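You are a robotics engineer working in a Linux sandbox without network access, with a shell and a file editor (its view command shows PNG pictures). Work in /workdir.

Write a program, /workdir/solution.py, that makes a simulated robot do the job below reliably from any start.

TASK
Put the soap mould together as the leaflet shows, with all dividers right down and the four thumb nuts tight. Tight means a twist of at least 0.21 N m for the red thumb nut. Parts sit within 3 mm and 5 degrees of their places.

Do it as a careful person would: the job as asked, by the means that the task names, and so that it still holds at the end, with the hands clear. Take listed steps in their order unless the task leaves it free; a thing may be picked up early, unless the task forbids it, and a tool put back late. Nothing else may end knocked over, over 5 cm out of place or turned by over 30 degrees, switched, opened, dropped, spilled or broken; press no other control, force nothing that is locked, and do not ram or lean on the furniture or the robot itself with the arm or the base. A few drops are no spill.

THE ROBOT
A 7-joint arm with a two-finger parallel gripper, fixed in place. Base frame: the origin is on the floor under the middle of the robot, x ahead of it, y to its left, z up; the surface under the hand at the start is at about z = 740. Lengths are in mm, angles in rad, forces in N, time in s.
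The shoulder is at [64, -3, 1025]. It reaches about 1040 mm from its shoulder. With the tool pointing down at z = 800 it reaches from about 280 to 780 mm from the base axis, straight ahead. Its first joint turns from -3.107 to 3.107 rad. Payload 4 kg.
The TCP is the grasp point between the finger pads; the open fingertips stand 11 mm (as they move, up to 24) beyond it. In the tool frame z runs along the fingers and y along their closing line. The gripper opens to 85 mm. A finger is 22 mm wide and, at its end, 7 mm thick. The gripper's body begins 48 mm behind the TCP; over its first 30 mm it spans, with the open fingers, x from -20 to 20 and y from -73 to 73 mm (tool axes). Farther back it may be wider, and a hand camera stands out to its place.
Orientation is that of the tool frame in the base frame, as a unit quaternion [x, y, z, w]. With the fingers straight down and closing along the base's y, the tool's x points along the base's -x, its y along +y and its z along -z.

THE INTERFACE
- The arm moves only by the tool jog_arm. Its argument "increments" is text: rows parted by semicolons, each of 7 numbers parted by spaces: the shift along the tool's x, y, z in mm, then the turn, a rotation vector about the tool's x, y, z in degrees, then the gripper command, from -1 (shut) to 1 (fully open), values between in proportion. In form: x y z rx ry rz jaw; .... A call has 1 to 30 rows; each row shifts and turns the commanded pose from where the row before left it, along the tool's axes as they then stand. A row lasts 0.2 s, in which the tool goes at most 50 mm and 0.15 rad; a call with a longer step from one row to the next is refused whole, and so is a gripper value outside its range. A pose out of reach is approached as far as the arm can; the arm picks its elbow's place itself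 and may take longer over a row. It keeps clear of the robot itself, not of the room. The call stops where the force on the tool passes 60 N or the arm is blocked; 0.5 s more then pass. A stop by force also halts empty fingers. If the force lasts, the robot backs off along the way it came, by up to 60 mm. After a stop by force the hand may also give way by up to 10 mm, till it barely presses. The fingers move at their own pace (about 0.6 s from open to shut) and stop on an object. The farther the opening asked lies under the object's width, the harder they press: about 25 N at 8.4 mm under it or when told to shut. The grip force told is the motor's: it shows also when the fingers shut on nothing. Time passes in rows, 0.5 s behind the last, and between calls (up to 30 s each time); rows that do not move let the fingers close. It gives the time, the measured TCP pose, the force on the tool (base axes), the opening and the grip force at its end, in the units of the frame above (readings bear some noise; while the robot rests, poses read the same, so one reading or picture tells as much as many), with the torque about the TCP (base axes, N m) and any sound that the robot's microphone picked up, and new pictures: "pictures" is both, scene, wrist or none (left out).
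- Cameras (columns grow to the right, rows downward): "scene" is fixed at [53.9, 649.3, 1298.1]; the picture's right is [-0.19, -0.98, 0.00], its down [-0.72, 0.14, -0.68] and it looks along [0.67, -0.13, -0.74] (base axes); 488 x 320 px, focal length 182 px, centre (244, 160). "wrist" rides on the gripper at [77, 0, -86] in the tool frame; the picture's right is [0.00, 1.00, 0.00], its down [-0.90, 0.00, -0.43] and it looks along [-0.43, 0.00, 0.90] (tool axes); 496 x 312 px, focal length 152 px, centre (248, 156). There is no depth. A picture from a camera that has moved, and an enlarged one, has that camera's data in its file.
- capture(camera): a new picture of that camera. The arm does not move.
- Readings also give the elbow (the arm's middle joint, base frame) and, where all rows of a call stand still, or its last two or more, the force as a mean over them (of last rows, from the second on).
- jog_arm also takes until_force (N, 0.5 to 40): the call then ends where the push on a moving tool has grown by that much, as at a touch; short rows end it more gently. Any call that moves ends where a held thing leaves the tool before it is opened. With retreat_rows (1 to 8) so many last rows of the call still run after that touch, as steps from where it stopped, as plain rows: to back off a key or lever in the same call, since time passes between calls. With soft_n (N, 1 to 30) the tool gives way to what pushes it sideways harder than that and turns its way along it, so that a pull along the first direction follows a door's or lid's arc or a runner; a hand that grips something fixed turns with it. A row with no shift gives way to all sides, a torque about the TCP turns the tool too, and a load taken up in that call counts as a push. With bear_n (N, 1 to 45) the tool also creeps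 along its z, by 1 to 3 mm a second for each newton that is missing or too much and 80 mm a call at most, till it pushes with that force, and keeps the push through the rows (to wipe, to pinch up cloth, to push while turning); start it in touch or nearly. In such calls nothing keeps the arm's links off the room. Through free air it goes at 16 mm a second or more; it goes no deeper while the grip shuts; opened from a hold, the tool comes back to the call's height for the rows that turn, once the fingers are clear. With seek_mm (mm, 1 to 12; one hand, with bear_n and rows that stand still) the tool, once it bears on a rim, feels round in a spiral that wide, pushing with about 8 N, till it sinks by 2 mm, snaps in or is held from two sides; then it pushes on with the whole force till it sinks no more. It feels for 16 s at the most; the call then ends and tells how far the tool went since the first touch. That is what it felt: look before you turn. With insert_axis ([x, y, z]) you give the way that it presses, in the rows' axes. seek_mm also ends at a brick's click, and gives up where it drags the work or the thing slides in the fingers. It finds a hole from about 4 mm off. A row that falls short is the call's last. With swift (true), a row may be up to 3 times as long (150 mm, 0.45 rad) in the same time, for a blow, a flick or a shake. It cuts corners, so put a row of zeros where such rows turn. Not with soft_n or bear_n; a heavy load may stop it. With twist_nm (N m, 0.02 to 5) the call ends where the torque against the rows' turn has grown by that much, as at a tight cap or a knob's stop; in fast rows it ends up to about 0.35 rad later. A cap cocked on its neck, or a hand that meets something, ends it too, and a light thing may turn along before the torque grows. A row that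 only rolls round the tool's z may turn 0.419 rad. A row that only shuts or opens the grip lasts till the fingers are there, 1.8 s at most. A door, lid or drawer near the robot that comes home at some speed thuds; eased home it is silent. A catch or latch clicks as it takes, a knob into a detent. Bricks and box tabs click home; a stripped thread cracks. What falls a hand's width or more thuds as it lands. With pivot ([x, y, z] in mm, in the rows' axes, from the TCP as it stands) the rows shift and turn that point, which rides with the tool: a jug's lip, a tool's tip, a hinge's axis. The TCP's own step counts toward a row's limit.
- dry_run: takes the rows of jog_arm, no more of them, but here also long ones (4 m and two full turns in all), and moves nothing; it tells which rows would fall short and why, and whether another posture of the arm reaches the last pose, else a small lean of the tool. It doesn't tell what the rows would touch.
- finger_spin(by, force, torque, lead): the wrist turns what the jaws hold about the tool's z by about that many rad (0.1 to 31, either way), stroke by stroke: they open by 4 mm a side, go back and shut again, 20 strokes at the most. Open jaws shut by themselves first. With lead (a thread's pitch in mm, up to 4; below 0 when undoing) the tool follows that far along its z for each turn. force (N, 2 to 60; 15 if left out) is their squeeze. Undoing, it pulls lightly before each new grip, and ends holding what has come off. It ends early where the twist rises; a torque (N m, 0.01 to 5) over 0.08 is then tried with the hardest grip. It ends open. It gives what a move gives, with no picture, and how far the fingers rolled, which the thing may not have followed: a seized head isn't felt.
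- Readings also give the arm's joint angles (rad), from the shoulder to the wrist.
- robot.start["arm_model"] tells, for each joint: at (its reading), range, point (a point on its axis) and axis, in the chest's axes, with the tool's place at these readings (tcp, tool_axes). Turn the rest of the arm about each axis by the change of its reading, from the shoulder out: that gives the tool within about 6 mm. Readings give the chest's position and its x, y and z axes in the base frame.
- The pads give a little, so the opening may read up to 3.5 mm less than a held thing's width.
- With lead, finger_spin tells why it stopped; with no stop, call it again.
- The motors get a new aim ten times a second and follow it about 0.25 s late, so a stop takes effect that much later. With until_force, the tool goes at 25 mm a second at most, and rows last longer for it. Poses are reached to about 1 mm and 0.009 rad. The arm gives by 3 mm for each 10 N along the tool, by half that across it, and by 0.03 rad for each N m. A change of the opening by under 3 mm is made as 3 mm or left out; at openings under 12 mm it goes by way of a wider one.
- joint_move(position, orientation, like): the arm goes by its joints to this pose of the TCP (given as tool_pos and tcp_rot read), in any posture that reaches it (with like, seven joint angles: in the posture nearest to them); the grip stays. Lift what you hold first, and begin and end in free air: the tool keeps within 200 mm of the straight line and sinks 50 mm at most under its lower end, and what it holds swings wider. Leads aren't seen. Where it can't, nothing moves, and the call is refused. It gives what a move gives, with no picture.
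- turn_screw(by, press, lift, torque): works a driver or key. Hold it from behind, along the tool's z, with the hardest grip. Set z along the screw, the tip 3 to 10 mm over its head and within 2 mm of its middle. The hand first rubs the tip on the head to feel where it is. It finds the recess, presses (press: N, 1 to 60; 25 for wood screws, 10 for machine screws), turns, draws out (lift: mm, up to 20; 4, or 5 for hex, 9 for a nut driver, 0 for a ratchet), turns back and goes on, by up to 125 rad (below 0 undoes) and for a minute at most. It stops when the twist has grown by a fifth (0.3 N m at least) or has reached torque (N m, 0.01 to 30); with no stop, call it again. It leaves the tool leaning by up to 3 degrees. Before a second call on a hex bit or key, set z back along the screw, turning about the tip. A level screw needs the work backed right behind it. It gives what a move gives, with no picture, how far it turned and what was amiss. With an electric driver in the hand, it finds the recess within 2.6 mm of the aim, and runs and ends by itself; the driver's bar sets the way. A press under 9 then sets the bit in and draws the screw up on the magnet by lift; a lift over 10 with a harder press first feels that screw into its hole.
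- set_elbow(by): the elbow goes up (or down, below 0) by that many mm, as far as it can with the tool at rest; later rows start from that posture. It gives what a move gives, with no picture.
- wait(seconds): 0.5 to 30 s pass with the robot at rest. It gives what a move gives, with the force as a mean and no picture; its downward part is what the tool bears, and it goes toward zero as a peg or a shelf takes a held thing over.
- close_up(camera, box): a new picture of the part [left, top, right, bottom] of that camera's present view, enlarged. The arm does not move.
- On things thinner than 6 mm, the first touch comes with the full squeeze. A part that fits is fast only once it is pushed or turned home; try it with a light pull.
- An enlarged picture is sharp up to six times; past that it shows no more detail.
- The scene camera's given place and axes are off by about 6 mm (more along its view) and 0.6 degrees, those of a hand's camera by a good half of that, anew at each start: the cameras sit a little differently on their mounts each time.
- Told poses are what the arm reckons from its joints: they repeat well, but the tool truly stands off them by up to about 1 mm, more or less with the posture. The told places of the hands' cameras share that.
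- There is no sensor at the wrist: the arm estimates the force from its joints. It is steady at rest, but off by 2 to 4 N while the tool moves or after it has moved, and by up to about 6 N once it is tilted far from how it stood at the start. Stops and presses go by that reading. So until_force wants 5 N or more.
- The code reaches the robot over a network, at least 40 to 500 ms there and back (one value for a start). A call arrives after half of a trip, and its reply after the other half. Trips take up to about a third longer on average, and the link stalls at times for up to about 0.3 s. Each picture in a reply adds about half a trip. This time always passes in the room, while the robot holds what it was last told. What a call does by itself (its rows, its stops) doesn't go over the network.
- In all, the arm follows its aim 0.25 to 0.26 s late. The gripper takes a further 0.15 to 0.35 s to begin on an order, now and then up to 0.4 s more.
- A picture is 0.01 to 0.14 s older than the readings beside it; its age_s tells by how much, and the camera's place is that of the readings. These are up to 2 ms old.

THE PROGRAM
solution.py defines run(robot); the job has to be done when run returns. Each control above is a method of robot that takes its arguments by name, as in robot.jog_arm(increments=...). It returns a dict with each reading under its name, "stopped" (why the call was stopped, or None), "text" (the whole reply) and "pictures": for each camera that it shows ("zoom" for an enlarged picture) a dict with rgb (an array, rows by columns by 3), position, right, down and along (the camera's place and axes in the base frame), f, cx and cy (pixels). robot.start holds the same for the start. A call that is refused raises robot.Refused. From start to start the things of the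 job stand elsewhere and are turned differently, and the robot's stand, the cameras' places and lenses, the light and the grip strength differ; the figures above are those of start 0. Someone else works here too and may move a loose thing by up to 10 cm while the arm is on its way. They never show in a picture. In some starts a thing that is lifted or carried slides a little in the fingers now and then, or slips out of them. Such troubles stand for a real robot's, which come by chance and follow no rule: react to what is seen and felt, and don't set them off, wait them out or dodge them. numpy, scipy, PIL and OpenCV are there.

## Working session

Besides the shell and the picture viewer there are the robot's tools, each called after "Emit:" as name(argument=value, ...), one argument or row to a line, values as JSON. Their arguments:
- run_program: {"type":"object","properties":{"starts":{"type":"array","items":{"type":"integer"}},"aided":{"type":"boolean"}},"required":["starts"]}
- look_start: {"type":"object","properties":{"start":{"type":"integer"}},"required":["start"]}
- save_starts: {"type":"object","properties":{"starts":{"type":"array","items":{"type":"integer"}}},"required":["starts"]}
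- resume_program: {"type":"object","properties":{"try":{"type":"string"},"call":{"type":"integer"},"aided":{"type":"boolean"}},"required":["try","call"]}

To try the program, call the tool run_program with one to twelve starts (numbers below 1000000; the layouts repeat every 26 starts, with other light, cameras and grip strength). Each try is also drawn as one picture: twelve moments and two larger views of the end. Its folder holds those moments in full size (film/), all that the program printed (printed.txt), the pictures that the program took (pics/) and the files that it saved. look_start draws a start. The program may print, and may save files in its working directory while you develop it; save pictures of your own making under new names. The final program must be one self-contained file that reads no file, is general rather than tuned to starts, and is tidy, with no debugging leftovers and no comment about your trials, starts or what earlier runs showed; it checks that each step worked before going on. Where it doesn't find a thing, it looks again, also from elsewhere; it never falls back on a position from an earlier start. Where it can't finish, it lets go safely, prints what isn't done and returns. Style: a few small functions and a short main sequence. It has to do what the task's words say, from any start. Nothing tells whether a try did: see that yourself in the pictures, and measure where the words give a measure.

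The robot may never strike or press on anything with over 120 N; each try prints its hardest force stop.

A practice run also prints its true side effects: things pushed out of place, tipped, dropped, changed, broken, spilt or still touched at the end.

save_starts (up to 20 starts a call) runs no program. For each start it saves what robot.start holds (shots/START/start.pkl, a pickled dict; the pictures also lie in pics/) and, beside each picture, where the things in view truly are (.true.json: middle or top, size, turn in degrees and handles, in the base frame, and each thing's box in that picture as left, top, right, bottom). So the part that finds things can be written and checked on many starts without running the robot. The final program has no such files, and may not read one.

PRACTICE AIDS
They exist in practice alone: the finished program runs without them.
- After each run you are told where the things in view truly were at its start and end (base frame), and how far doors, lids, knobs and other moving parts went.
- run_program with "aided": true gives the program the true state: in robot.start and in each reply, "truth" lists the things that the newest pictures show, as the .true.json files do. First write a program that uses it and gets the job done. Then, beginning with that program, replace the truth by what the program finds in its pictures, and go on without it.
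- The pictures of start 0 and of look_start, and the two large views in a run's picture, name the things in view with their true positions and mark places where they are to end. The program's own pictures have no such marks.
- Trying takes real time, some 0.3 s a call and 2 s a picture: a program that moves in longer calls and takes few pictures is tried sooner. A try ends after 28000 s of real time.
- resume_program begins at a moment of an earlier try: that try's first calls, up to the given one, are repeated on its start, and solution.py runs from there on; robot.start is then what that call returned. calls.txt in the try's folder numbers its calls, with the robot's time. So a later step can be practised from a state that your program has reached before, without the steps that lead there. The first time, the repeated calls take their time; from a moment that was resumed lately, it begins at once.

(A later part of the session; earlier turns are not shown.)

```bash
cd /workdir && ls && wc -l src/*.py dev/*.py && cat dev/mk.sh && cat dev/opt.py && cat src/10_geom.py src/20_shapes.py src/30_arm.py
```

```text
__pycache__
dev
lay.png
layouts.py
pics
runs
scene_all.png
shots
solution.py
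src
start0
v1.png
v2.png
wrist_all.png
    83 src/10_geom.py
   142 src/20_shapes.py
   151 src/30_arm.py
   115 src/40_camera.py
   145 src/50_fit.py
   123 src/60_find.py
   182 src/70_bench.py
    87 src/75_plan.py
   236 src/80_work.py
    25 src/90_main.py
    15 dev/aided.py
    40 dev/base0.py
    31 dev/collect.py
    11 dev/crop.py
    39 dev/data.py
   122 dev/debug.py
    35 dev/drop.py
     6 dev/ed.py
    51 dev/fit0.py
    30 dev/h1.py
    38 dev/h2.py
     9 dev/h3.py
    14 dev/h4.py
     8 dev/opt.py
    12 dev/r1.py
    31 dev/reach0.py
    16 dev/reach1.py
    21 dev/rectify0.py
    32 dev/showfit.py
    15 dev/strips.py
    12 dev/t1.py
     9 dev/t2.py
     8 dev/t3.py
    25 dev/t4.py
    12 dev/t5.py
     7 dev/t6.py
    24 dev/t7.py
    28 dev/t8.py
  1990 total
#!/bin/bash
cd /workdir; out=""
for f in src/*.py "$@"; do cat $f; echo; echo; done | python -c "import sys;print(sys.stdin.read().rstrip())" > solution.py
python -m py_compile solution.py
LAST=11
def PROBE(b):
    arm=b.arm;part=b.seated[10];grasp(b,part,[inv(b.board.pose)@part.pose]);T=[]
    for i in range(45):
        arm.send([arm.aim@turn(z=(1 if i<10 else 3)*DEG)]);T.append(arm.reply['ft_torque'][2])
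        if abs(T[-1])>.6: break
    _print('torque',T)
    unscrew(b);_print('unscrewed',arm.width,arm.pose[2,3]);lift(b);insert(b,inv(b.board.pose)@b.origin,7)
"""Assembles the soap mould: long walls, short walls, white and blue dividers, clamp bars, thumb nuts.

Poses are 4 x 4 matrices in the base frame (mm). A part's frame lies in the middle of its top face,
x along its length and z up; a wall's grooves are on its +y side.
"""
import itertools
from collections import namedtuple
from functools import cached_property

import cv2
import numpy as np
from scipy.ndimage import gaussian_filter1d
from scipy.spatial.transform import Rotation

DEG = np.pi / 180


class Trouble(Exception):
    """A step did not work out."""


# ---------------------------------------------------------------- poses

def shift(x=0.0, y=0.0, z=0.0):
    pose = np.eye(4)
    pose[:3, 3] = x, y, z
    return pose


def turn(x=0.0, y=0.0, z=0.0):
    pose = np.eye(4)
    pose[:3, :3] = Rotation.from_rotvec([x, y, z]).as_matrix()
    return pose


def twist(six):
    return shift(*six[:3]) @ turn(*six[3:])


def gap(a, b):
    """Shift and rotation vector that lead from pose a to pose b, in a's axes."""
    step = inv(a) @ b
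    return np.r_[step[:3, 3], Rotation.from_matrix(step[:3, :3]).as_rotvec()]


def blend(a, b, share):
    return a @ twist(gap(a, b) * share)


def apply(pose, points):
    return np.asarray(points, float) @ pose[:3, :3].T + pose[:3, 3]


def heading(pose):
    return np.arctan2(pose[1, 0], pose[0, 0])


def tilt(tool):
    """How far a tool pose is from pointing straight down."""
    return np.arccos(np.clip(-tool[2, 2], -1, 1))


def unit(vectors):
    return vectors / np.maximum(norm(vectors, axis=-1, keepdims=True), 1e-9)


def corner_angle(a, b, opposite):
    """The angle between two sides of a triangle."""
    return np.arccos(np.clip((a * a + b * b - opposite * opposite) / (2 * a * b), -1, 1))


def wrap(angle):
    return (angle + np.pi) % (2 * np.pi) - np.pi


def raised(pose, height):
    return shift(z=height) @ pose


inv, norm = np.linalg.inv, np.linalg.norm
DOWN = turn(x=np.pi)
HALF_TURN, QUARTER_TURN = turn(z=np.pi), turn(z=np.pi / 2)

# ---------------------------------------------------------------- the parts

def box(x, y, z):
    """The lower and the upper corner of a box, from its range along each axis."""
    return np.sort(np.array([x, y, z], float).T, axis=0)


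def within(points, boxes):
    points, boxes = np.asarray(points)[..., None, :], np.reshape(boxes, (-1, 2, 3))
    return ((points > boxes[:, 0]) & (points < boxes[:, 1])).all(-1).any(-1)


class Shape:
    """A solid made of boxes, and points on its edges: place, direction, the two faces' normals, and rounding."""

    def __init__(self, name, size, colour):
        self.name, self.size, self.colour = name, np.array(size, float), colour
        self.bounds = box((-size[0] / 2, size[0] / 2), (-size[1] / 2, size[1] / 2), (-size[2], 0))
        self.boxes, self.edges, self.rounding = np.zeros((0, 2, 3)), np.zeros((0, 5, 3)), 0.0

    def line(self, start, end, faces=((0, 0, 1), (0, 0, 1)), rounding=0.0):
        start, end = np.array(start, float), np.array(end, float)
        length = norm(end - start)
        count = int(2 * np.sqrt(length / 4)) + 1
        for share in (np.arange(count) + 0.5) / count:
            place = start + (end - start) * (1.2 + share * (length - 2.4)) / length
            self.edges = np.r_[self.edges, [[place, (end - start) / length, *faces, [rounding] * 3]]]

    def block(self, cuts=(), rounding=0.0):
        self.rounding = rounding
        corners = np.clip(np.vstack([self.bounds, *cuts]), *self.bounds)
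        marks = [np.unique(column) for column in corners.T]
        for cell in itertools.product(*[zip(column, column[1:]) for column in marks]):
            if not within(box(*cell).mean(0), cuts):
                self.boxes = np.r_[self.boxes, [box(*cell)]]
        for cell, axis, signs in itertools.product(self.boxes, range(3), itertools.product((-1, 1), repeat=2)):
            along, *faces = np.roll(np.eye(3), -axis, 0) * np.c_[[1, *signs]]
            half = (cell[1] - cell[0]) / 2
            middle = cell.mean(0) + sum(faces) * half
            if not within(middle + 0.1 * np.array([faces[0] - faces[1], faces[1] - faces[0]]), self.boxes).any():
                self.line(middle - along * half, middle + along * half, faces, rounding)
        return self

    def rings(self, centres, radius, count=12):
        """The rims of round holes or hubs, on the top face and on the bottom face."""
        for (x, y), angle, side in itertools.product(centres, np.arange(count) * 2 * np.pi / count, (1, -1)):
            out, up = np.array([np.cos(angle), np.sin(angle), 0]), [0, 0, side]
            place = [x, y, self.size[2] * (side - 1) / 2] + out * radius
            self.edges = np.r_[self.edges, [[place, np.cross(up, out), up, up, [0] * 3]]]
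        return self

    def rods(self, centres, radius, heights):
        for x, y in centres:
            for side in (-1, 1):
                self.line((x, y, heights[0]), (x, y, heights[1]), np.zeros((2, 3)), side * radius)
            stout = 0.7 * radius
            self.boxes = np.r_[self.boxes, [box((x - stout, x + stout), (y - stout, y + stout), heights)]]
        return self

    def patch(self, x, y):
        corners = [(x, y, 0), (-x, y, 0), (-x, -y, 0), (x, -y, 0)]
        for start, end in zip(corners, corners[1:] + corners[:1]):
            self.line(start, end)
        return self


def slots(places, width, y=(-99, 99), z=(-99, 99)):
    return [box((x - width / 2, x + width / 2), y, z) for x in places]


POSTS = [(x, y) for x in (-112, 112) for y in (-76.5, 76.5)]
POST_HEIGHT = 76
BOARD = Shape("board", (280, 200, 20), "white").block(rounding=1.5).patch(90, 67.5).rods(POSTS, 3, (0, POST_HEIGHT - 2))
LONG_WALL = Shape("long wall", (260, 18, 50), "wood").block(
    slots((-96, 96), 13.2, y=(4, 9)) + slots((-30, 30), 5.2, y=(4, 9)), 0.5).rings([(-112, 0), (112, 0)], 3.8)
SHORT_WALL = Shape("short wall", (142, 12, 50), "wood").block(slots((-22.5, 22.5), 5.2, y=(2, 6)), 0.5)
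WHITE = Shape("white divider", (186, 4, 48), "white").block(slots((-30, 30), 5.2, z=(-24, 0)), 0.3)
BLUE = Shape("blue divider", (142, 4, 48), "blue").block(slots((-22.5, 22.5), 5.2, z=(-48, -24)), 0.3)
BAR = Shape("clamp bar", (184, 36, 12), "metal").block(rounding=0.5).rings([(-76.5, 0), (76.5, 0)], 4)
NUT = Shape("thumb nut", (28, 28, 16), "red").rings([(0, 0)], 13.6, 24).rings([(0, 0)], 3.3).rods([(0, 0)], 14, (-16, 0))
HOLDER = Shape("holder", (150, 120, 22), "wood").block(slots((-57, -19, 19, 57), 6, z=(-14, 0)))
STANDING = {LONG_WALL: 50, SHORT_WALL: 50, BLUE: 56, WHITE: 56, BAR: 12, NUT: 16}  # tops above the table as laid out
SEATS = ([(LONG_WALL, side @ shift(0, -76.5, 50)) for side in (np.eye(4), HALF_TURN)]
         + [(SHORT_WALL, side @ shift(96, 0, 50) @ QUARTER_TURN) for side in (np.eye(4), HALF_TURN)]
         + [(WHITE, side @ shift(0, 22.5, 48)) for side in (np.eye(4), HALF_TURN)]
         + [(BLUE, side @ shift(30, 0, 48) @ QUARTER_TURN) for side in (np.eye(4), HALF_TURN)]
         + [(BAR, side @ shift(112, 0, 62) @ QUARTER_TURN) for side in (np.eye(4), HALF_TURN)]
         + [(NUT, shift(*POSTS[corner], 78)) for corner in (0, 3, 1, 2)])


def symmetries(shape):
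    """The turns that leave a part as it was."""
    over = shift(z=-shape.size[2]) @ turn(y=np.pi)
    if "wall" in shape.name:
        return [np.eye(4), over]
    spins = [turn(z=angle * DEG) for angle in range(0, 360, 15 if shape is NUT else 180)]
    return spins + [spin @ over for spin in spins if "divider" not in shape.name]


def hand_boxes(opening):
    """Boxes round the camera, the body, the fingers and their links, in the tool frame."""
    tip, pad = fingertip(opening), opening / 2
    boxes = [box((20, 100), (-35, 35), (-115, -70)), box((-45, 45), (-60, 60), (-300, -78)),
             box((-20, 20), (-73, 73), (-78, -56))]
    for side in (-1, 1):
        boxes += [box((-11, 11), (side * pad, side * (pad + 8)), (tip - 15, tip)),
                  box((-11, 11), (side * pad, side * (pad + 14)), (tip - 38, tip - 15)),
                  box((-20, 20), (side * (pad + 1.5), side * (pad + 32)), (-56, tip - 37))]
    return np.array(boxes)


def fingertip(opening):
    return 24.5 - 13.4 * ((opening - 12) / 73) ** 2


class Part:
    def __init__(self, shape, pose):
        self.shape, self.pose = shape, pose

    @property
    def middle(self):
        return apply(self.pose, self.shape.bounds.mean(0))

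    @property
    def outline(self):
        return apply(self.pose, self.shape.edges[:, 0])

    @property
    def core(self):
        """Points spread through the inside of the part's bounds."""
        shares = np.array(list(itertools.product(np.linspace(0.1, 0.9, 9), (0.3, 0.7), (0.3, 0.7))))
        return apply(self.pose, self.shape.bounds[0] + shares * self.shape.size)

    def clashes(self, others):
        return any(within(apply(inv(b.pose), a.core), b.shape.boxes).mean() > 0.08
                   for other in others for a, b in ((self, other), (other, self)))

    def error(self, pose):
        """How far the part's ends are from those of the pose: along it, across it and in height."""
        ends = [[side * self.shape.size[0] / 2, 0, 0] for side in (-1, 1)]
        ends = np.zeros((1, 3)) if self.shape is NUT else ends
        return min((abs(apply(inv(pose) @ self.pose @ same, ends) - ends).max(0) for same in symmetries(self.shape)), key=norm)

# ---------------------------------------------------------------- the arm

ROW_UNITS = np.array([1, 1, 1, DEG, DEG, DEG])


class Arm:
    """Moves the tool to absolute poses. The aim is the pose that the motors are holding, averaged over the readings."""

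    def __init__(self, robot):
        self.robot = robot
        self.read(robot.start)
        self.resync()
        self.jaw, self.gripped = 85.0, 0.0
        model = robot.start["arm_model"]
        joints = np.array(model["point"]) + robot.start["chest position"]
        self.shoulder = np.r_[joints[0, :2], joints[1, 2]]
        self.hand_length = norm(joints[5] - robot.start["chest position"] - model["tcp"])
        self.links = fore, upper = norm(joints[5] - joints[3]), norm(joints[3] - joints[1])
        folded = np.sqrt(upper ** 2 + fore ** 2 + 2 * upper * fore * np.cos(model["range"][3][1]))
        self.span = folded + 8, upper + fore - 3

    def read(self, reply):
        self.reply = reply
        self.pose = shift(*reply["tool_pos"]) @ turn(*Rotation.from_quat(reply["tcp_rot"]).as_rotvec())
        self.width = reply["grip_width"]

    def resync(self):
        self.aim, self.samples = self.pose, 1

    def bearing(self, point):
        return np.arctan2(point[1] - self.shoulder[1], point[0] - self.shoulder[0])

    def wrist(self, pose):
        return pose[:3, 3] - pose[:3, 2] * self.hand_length

    def wrist_angles(self, pose):
        """About the angles that the last three joints have at this tool pose, with the elbow up."""
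        ahead = self.wrist(pose) - self.shoulder
        slope = np.arctan2(norm(ahead[:2]), ahead[2]) + corner_angle(norm(ahead), *self.links)
        hand = inv(turn(z=np.arctan2(ahead[1], ahead[0])) @ turn(y=slope)) @ pose @ HALF_TURN
        return np.array([np.arctan2(hand[1, 2], hand[0, 2]), np.arccos(hand[2, 2]), -np.arctan2(hand[2, 1], -hand[2, 0])])

    def in_reach(self, pose, pivot=None):
        """The pose, leant about the pivot as little as brings it into reach."""
        pivot = pose[:3, 3] if pivot is None else pivot
        hand, back = self.wrist(pose) - pivot, self.shoulder - pivot
        distance = norm(hand - back)
        now, wanted = corner_angle(norm(hand), norm(back), np.array([distance, np.clip(distance, *self.span)]))
        return shift(*pivot) @ turn(*unit(np.cross(back, hand)) * (wanted - now)) @ shift(*-pivot) @ pose

    def send(self, poses, **options):
        """One call with a row for each pose. What a row loses by rounding, the next one makes up for."""
        leg, rows = [self.aim], []
        for pose in poses:
            row = gap(leg[-1], pose) / ROW_UNITS
            row = np.r_[row[:3].round(1), row[3:].round(2)]
            leg.append(leg[-1] @ twist(row * ROW_UNITS))
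            rows.append(" ".join(f"{value:.2f}" for value in row) + f" {self.jaw / 42.5 - 1:.4f}")
        self.read(self.robot.jog_arm(increments=";".join(rows), **options))
        self.aim, stopped = leg[-1], self.reply["stopped"]
        if stopped:
            passed = [blend(a, b, share) for a, b in zip(leg, leg[1:]) for share in np.linspace(0, 1, 21)]
            self.aim = min(passed, key=lambda pose: norm(gap(pose, self.pose) * [1, 1, 1, 50, 50, 50]))
            if "as much as was asked" not in stopped:
                self.resync()
        if self.width < self.gripped - 2.5:
            raise Trouble("the part slipped out of the fingers")
        return stopped

    def follow(self, poses, step=40.0, **options):
        """Goes through the poses in straight lines. Returns whether a force ended the move."""
        path = []
        for start, end in zip([self.aim, *poses], poses):
            six = gap(start, end)
            count = int(max(norm(six[:3]) / step, norm(six[3:]) / 0.13)) + 1
            path += [blend(start, end, (i + 1) / count) for i in range(count)]
        path += [path[-1]] * 2
        stopped = any(self.send(path[first:first + 30], **options) for first in range(0, len(path), 30))
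        if norm(gap(self.aim, self.pose)[:3]) > 2.5:
            self.resync()
        elif not stopped and not options:
            self.samples = min(self.samples + 1, 8)
            self.aim = blend(self.aim, self.pose, 1 / self.samples)
        return stopped

    def go(self, *poses, **options):
        """A move through free air."""
        if self.follow(poses, **options):
            raise Trouble("the arm was stopped: " + self.reply["stopped"])

    def feel(self, *poses, force=7.0, step=3.0):
        """A slow move that ends at a touch. Returns whether it touched."""
        return self.follow(poses, step, until_force=force)

    def grip(self, opening):
        self.jaw = float(np.clip(opening, 0, 85))
        self.read(self.robot.jog_arm(increments=f"0 0 0 0 0 0 {self.jaw / 42.5 - 1:.4f}"))
        self.gripped = 0.0 if opening else self.width

    def straighten(self):
        """Takes the plain elbow-up posture, with the empty hand high above the table."""
        bearing, facing = self.bearing(self.pose[:3, 3]), np.clip(self.reply["joint angles"][6], -2.2, 2.2)
        for radius, height in ((380, 1090), (330, 1150), (450, 1120)):
            home = self.cartesian([radius, bearing, height, facing, 0, 0, 0])
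            try:
                self.read(self.robot.joint_move(position=home[:3, 3].tolist(),
                                                orientation=Rotation.from_matrix(home[:3, :3]).as_quat().tolist(),
                                                like=[float(bearing), 0.2, 0, 1.5, 0, 1.4, float(facing)]))
                break
            except self.robot.Refused:
                self.read(self.robot.set_elbow(by=150))
        self.resync()

    def spin(self, **options):
        """Turns a nut. Returns why that stopped."""
        self.read(self.robot.finger_spin(**options))
        self.resync()
        self.jaw, self.gripped = self.width, 0.0
        return self.reply["stopped"] or ""

    def polar(self, pose):
        """Radius, bearing, height, heading against the bearing, and lean of a tool pose."""
        bearing = self.bearing(pose[:3, 3])
        axis = np.cross([0, 0, -1], pose[:3, 2])
        lean = axis * np.arctan2(norm(axis), -pose[2, 2]) / max(norm(axis), 1e-9)
        facing = wrap(heading(turn(*-lean) @ pose) - bearing)
        radius = norm(pose[:2, 3] - self.shoulder[:2])
        return np.r_[radius, bearing, pose[2, 3], facing, apply(turn(z=-bearing), lean)]

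    def cartesian(self, polar):
        radius, bearing, height, facing = polar[:4]
        place = shift(*self.shoulder[:2]) @ turn(z=bearing) @ shift(radius, 0, height)
        return place @ turn(*polar[4:]) @ turn(z=facing) @ DOWN

    def route(self, goal, height, radius=np.inf):
        """Poses that rise to the height, swing round the shoulder within the radius and come down at the goal."""
        start, end = self.polar(self.aim), self.polar(goal)
        for polar, roll in ((start, self.reply["joint angles"][6]), (end, self.wrist_angles(goal)[2])):
            polar[3] = roll + wrap(polar[3] - roll)
        corners = [start, start.copy(), start.copy(), end.copy(), end.copy(), end]
        for corner in corners[1:5]:
            corner[2] = max(corner[2], height)
        for corner in corners[2:4]:
            corner[0] = min(corner[0], radius)
        poses = []
        for a, b in zip(corners, corners[1:]):
            count = int(np.ceil(norm((b - a) * [1, max(a[0], b[0]), 1, 280, 280, 280, 280]) / 35))
            poses += [self.in_reach(self.cartesian(a + (b - a) * (i + 1) / count)) for i in range(count)]
        return poses or [goal]
```

```bash
cd /workdir && cat src/40_camera.py src/50_fit.py
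```

```text
# ---------------------------------------------------------------- pictures

COLOURS = {  # ranges of log(red / green), of log(blue / green) and of green
    "wood": box((0.03, 0.33), (-0.6, -0.11), (15, 256)), "blue": box((-0.8, -0.13), (0.07, 0.6), (15, 256)),
    "red": box((0.3, 2), (-0.4, 0.1), (-1, 256)), "pink": box((0.18, 0.6), (0.02, 0.3), (30, 256)),
    "white": box((-0.1, 0.14), (-0.2, 0.12), (70, 256)), "metal": box((-0.1, 0.14), (-0.17, 0.12), (40, 256))}


def camera_pose(picture):
    pose = shift(*picture["position"])
    axes = np.column_stack([picture["right"], picture["down"], picture["along"]])
    pose[:3, :3] = Rotation.from_matrix(axes).as_matrix()
    return pose


def edge_field(image, clear):
    """For each pixel a vector at twice its gradient's angle, whose length nears 1 for gradients well above clear."""
    image = cv2.GaussianBlur(image, (0, 0), 0.6)
    x, y = cv2.Sobel(image, -1, 1, 0) / 8, cv2.Sobel(image, -1, 0, 1) / 8
    field = np.dstack([(x * x - y * y).sum(2), (2 * x * y).sum(2)])
    return field / (norm(field, axis=2, keepdims=True) + np.float32(clear ** 2))


def sample(image, pixels):
    """The image's values at the pixels."""
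    flat = (pixels.reshape(-1, 2) - 0.5).astype(np.float32)
    rows = np.resize(flat, (len(flat) // 256 + 1, 256, 2))
    values = cv2.remap(image, rows, None, cv2.INTER_LINEAR, borderMode=cv2.BORDER_REPLICATE)
    return values.reshape(-1, image.shape[2])[:len(flat)].reshape(*pixels.shape[:-1], image.shape[2])


def coloured(colours, name):
    red, green, blue = np.moveaxis(np.log(colours + 20.0), -1, 0)
    return within(np.stack([red - green, blue - green, colours[..., 1]], -1), COLOURS[name])


class View:
    """One picture, with the poses of the camera and of the hand that it was taken with."""

    def __init__(self, picture, tool=None, mount=None, opening=0.0):
        self.image = np.asarray(picture["rgb"])
        self.focal, self.centre = picture["f"], np.array([picture["cx"], picture["cy"]])
        self.tool, self.opening = tool, opening
        self.pose = camera_pose(picture) if tool is None else tool @ mount

    def project(self, points):
        local = apply(inv(self.pose), points)
        depth = np.maximum(local[..., 2], 1e-3)
        return self.centre + self.focal * local[..., :2] / depth[..., None], depth

    def contains(self, pixels, margin=2):
        return ((pixels > margin) & (pixels < np.array(self.image.shape[1::-1]) - margin)).all(-1)

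    def on_level(self, pixels, height):
        """The points at this height that the pixels show."""
        flat = (pixels - self.centre) / self.focal
        rays = flat @ self.pose[:3, :2].T + self.pose[:3, 2]
        return self.pose[:3, 3] + rays * ((height - self.pose[2, 3]) / np.minimum(rays[..., 2], -0.05))[..., None]

    def colours(self, pixels):
        return sample(self.image.astype(np.float32), pixels)

    @cached_property
    def edges(self):
        return edge_field(np.log(self.image.astype(np.float32) + 20), 0.03)

    @cached_property
    def broad_edges(self):
        return cv2.GaussianBlur(self.edges, (0, 0), 1.0)

    @cached_property
    def segments(self):
        """The two ends of each straight edge in brightness or in hue."""
        logs = np.log(self.image + 20.0)
        layers = logs.mean(2) * 95 - 280, (logs[..., 0] - logs[..., 2]) * 150 + 128
        found = [cv2.createLineSegmentDetector().detect(np.clip(layer, 0, 255).astype(np.uint8))[0] for layer in layers]
        ends = np.vstack([np.zeros((0, 1, 4))] + [each for each in found if each is not None]).reshape(-1, 2, 2) + 0.5
        return ends[norm(ends[:, 1] - ends[:, 0], axis=1) > 25]


class Camera:
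    """The wrist camera. Its mount starts as told and is corrected by calibration."""

    def __init__(self, arm):
        self.arm, self.picture = arm, arm.robot.start["pictures"]["wrist"]
        self.told_mount = self.mount = inv(arm.pose) @ camera_pose(self.picture)
        self.size = np.array(np.shape(self.picture["rgb"])[1::-1])

    def tile(self, box):
        picture = self.arm.robot.close_up(camera="wrist", box=[int(round(edge)) for edge in box])["pictures"]["zoom"]
        return View(picture, camera_pose(picture) @ inv(self.told_mount), self.mount, self.arm.width)

    def cover(self, low, high, zoom):
        """The boxes of overlapping enlarged pictures that cover this part of the camera's field."""
        overlap = 0.02 * self.size
        size = np.round(self.size / zoom + overlap)
        counts = np.maximum(np.ceil((high - low - overlap) / (size - overlap)), 1).astype(int)
        stride = (high - low - size) / np.maximum(counts - 1, 1)
        corners = [(low + high - size) / 2 + stride * (cell - (counts - 1) / 2) for cell in np.ndindex(*counts)]
        return [np.r_[corner, corner + size] for corner in np.clip(np.round(corners), 0, self.size - size)]

    def centre_column(self):
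        """Enlarged pictures of the strip in which a held part shows."""
        return [self.tile(box) for box in self.cover(self.size * [0.5, 0], self.size * [0.5, 1], 3)]

    def shoot(self, points, zoom):
        """Enlarged pictures of those of the points that are in the camera's field."""
        whole = View(self.picture, self.arm.pose, self.mount)
        pixels = whole.project(points)[0]
        pixels = pixels[whole.contains(pixels)]
        if not len(pixels):
            return []
        boxes = self.cover(np.maximum(pixels.min(0) - 6, 0), np.minimum(pixels.max(0) + 6, self.size), zoom)
        return [self.tile(box) for box in boxes if ((pixels > box[:2]) & (pixels < box[2:])).all(1).sum() >= 3]
# ---------------------------------------------------------------- fitting a part's edges to pictures

def hidden(eye, points, pose, boxes, margin):
    """Which points lie behind one of the boxes, seen from the eye."""
    eye, points = (eye - pose[:3, 3]) @ pose[:3, :3], (points - pose[:3, 3]) @ pose[:3, :3]
    walls = (boxes + np.outer([-1, 1], margin) - eye).T
    times = walls[..., None] / (points - eye + 1e-9).T[:, None, None]
    enter, leave = times.min(1).max(0), times.max(1).min(0)
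    return ((enter < leave) & (enter < 1) & (leave > 0)).any(0)


def levers(frame, points, slopes):
    """Turns rates of change with a point's place into rates of change with a twist of the frame."""
    slopes = slopes @ frame[:3, :3]
    return np.concatenate([slopes, np.cross(apply(inv(frame), points)[:, None], slopes)], -1)


class Sight:
    """The edge points of a part that one view can show."""

    def __init__(self, view, part, others):
        shape, eye = part.shape, view.pose[:3, 3]
        inside = view.contains(view.project(apply(part.pose, shape.edges[:, 0]))[0], 4)
        place, along, first, second, rounding = shape.edges[inside].transpose(1, 0, 2)
        ray = unit(apply(inv(part.pose), eye) - place)
        side, corner = unit(np.cross(along, ray)), first + second
        facing = np.array([(ray * first).sum(1), (ray * second).sum(1)])
        outward = np.where((side * corner).sum(1, keepdims=True) < 0, -side, side)
        seen = place + rounding * (np.where((facing > 0).all(0)[:, None], unit(corner), outward) - corner)
        points = apply(part.pose, seen)
        pixels, depth = view.project(points)
        axes = view.pose[:3, :3].T
        slopes = (view.focal * axes[:2] - (pixels - view.centre)[..., None] * axes[2]) / depth[:, None, None]
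        directions = along @ part.pose[:3, :3].T
        forward = unit(np.einsum("nij,nj->ni", slopes, directions))
        across = forward[:, ::-1] * [1, -1]
        beyond = view.project(apply(part.pose, seen - np.array([second, first]) * shape.size))[0]
        widths = abs(((beyond - pixels) * across).sum(2)) * (facing > 0) * (first != second).any(1)
        keep = (facing.max(0) >= 0) & ~((widths > 0.3) & (widths < 3.5)).any(0)
        keep &= (norm(np.cross(along, ray), axis=1) > 0.25) & (depth > 30)
        screens = [(part.pose, shape.boxes, [-0.05 - 0.6 * shape.rounding] * 3)]
        screens += [(other.pose, other.shape.boxes, [0.5, 0.5, -0.5]) for other in others
                    if other is not part and norm(other.pose[:3, 3] - part.pose[:3, 3]) < 260]
        if view.tool is not None:
            screens.append((view.tool, hand_boxes(view.opening)[2:], [1, -0.5, 1]))
        for screen in screens:
            if keep.any():
                keep[keep] = ~hidden(eye, points[keep], *screen)
        self.view, self.points, self.directions, self.pixels = view, points[keep], directions[keep], pixels[keep]
        self.slopes, self.along, self.across = slopes[keep], forward[keep], across[keep]
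        self.scale = view.focal / np.median(depth[keep]) if keep.any() else 0

    def rates(self, frame):
        return np.einsum("ni,nij->nj", self.across, levers(frame, self.points, self.slopes))

    def support(self, frame, twists, blur):
        """How well the picture's edges agree with the part's after each of the twists."""
        field = cv2.GaussianBlur(self.view.edges, (0, 0), max(0.5, blur * self.scale))
        moved = self.pixels[:, None] - 0.5 + np.einsum("nij,mj->nmi", levers(frame, self.points, self.slopes), twists)
        found = cv2.remap(field, moved.astype(np.float32), None, cv2.INTER_LINEAR)
        x, y = self.across.T[..., None]
        return np.maximum(found[..., 0] * (x * x - y * y) + found[..., 1] * 2 * x * y, 0).sum(0)

    def misses(self, reach):
        """Pixels from each edge point to the nearest clear edge in the picture; nan where there is none."""
        offsets = np.arange(-reach - 3, reach + 3.1, 0.5)
        line = self.pixels[:, None] + self.across[:, None] * offsets[:, None]
        strip = np.array(np.split(self.view.colours(np.vstack([line + self.along[:, None] * step
                                                               for step in (-1.5, 0, 1.5)])), 3))
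        strip /= strip.mean((0, 2), keepdims=True) + 20
        slope = norm(gaussian_filter1d(strip.mean(0), 1.6, axis=1, order=1), axis=2) * 2
        skew = gaussian_filter1d(norm(strip[2] - strip[0], axis=2), 1.6, axis=1) / 3
        before, here, after = slope[:, :-2], slope[:, 1:-1], slope[:, 2:]
        peaks = (here > before) & (here >= after) & (here > 0.012) & (here > 1.3 * skew[:, 1:-1])
        places = offsets[1:-1] + 0.25 * (after - before) / np.maximum(2 * here - before - after, 1e-9)
        merit = np.where(peaks & (abs(places) < reach), np.minimum(here, 0.08) / (1 + (2 * places / reach) ** 2), 0)
        return np.where(merit.any(1), places[np.arange(len(places)), merit.argmax(1)], np.nan)


def sights(views, group, others):
    every = [Sight(view, part, others) for view in views for part in group]
    return [sight for sight in every if len(sight.points) > 2]


def move(group, step):
    """Twists the group's first part and takes the rest along."""
    change = group[0].pose @ twist(step) @ inv(group[0].pose)
    for part in group:
        part.pose = change @ part.pose


def robust_step(rates, misses, spread, offset):
    """The step that best explains the misses, outliers aside, for unknowns with this prior spread about -offset."""
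    rates, misses = rates[np.isfinite(misses)] * spread, misses[np.isfinite(misses)]
    step = np.zeros(len(spread))
    for scale in (2, 1, 0.7, 0.5, 0.5):
        weighted = rates.T / (1 + ((misses - rates @ step) / scale) ** 2)
        step = np.linalg.solve(weighted @ rates + np.eye(len(spread)),
                               weighted @ misses - offset / np.maximum(spread, 1e-9))
    return step * spread


def search(group, views, others, span):
    """Moves the group to the best pose on ever finer grids, within the span of each of its six freedoms."""
    size = np.r_[1, 1, 1, [group[0].shape.size[0] / 3] * 3]
    while (span * size).max() > 1:
        step = max((span * size).max() / 7, 0.3)
        twists = np.array(list(itertools.product(*[np.arange(-count, count + 1) for count in
                                                   np.round(span * size / step)]))) * step / size
        scores = sum(sight.support(group[0].pose, twists, step / 2) for sight in sights(views, group, others))
        if np.any(scores):
            move(group, twists[np.argmax(scores)])
        span = np.minimum(span, 1.2 * step / size)


def fit(group, views, others, span, spread):
    """Fits a rigid group of parts to the views. Returns the share of edges found, in the direction that has least."""
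    span, spread = np.array([span, spread]) * [1, 1, 1, DEG, DEG, DEG]
    search(group, views, others, span)
    start = group[0].pose
    for reach in (3, 2, 1.5):
        seen, frame = sights(views, group, others), group[0].pose
        if not seen:
            return 0.0
        rates = np.vstack([sight.rates(frame) for sight in seen])
        misses = np.concatenate([sight.misses(reach) for sight in seen])
        step = robust_step(rates, misses, spread, gap(start, frame))
        move(group, step)
    good = abs(misses - rates @ step) < 1
    lengthwise = abs(np.vstack([sight.directions for sight in seen]) @ frame[:3, 0]) > 0.7
    return min(good[kind].sum() / (kind.sum() + 2) for kind in (lengthwise, ~lengthwise))


def calibrate(camera, board, views):
    """Corrects the camera's mount, together with the board's pose, from views of the board from all sides."""
    spread = np.r_[4, 4, 4, [0.5 * DEG] * 3, 20, 20, 20, 0, 0, 5 * DEG]
    for reach in (12, 8, 5, 3, 2, 2):
        seen = sights(views, [board], [])
        rates = np.vstack([np.c_[-sight.rates(sight.view.pose), sight.rates(board.pose)] for sight in seen])
        misses = np.concatenate([sight.misses(reach) for sight in seen])
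        step = robust_step(rates, misses, spread, np.r_[gap(camera.told_mount, camera.mount), np.zeros(6)])
        camera.mount, board.pose = camera.mount @ twist(step[:6]), board.pose @ twist(step[6:])
        for view in views:
            view.pose = view.tool @ camera.mount
    return np.mean(abs(misses - rates @ step) < 1)
```

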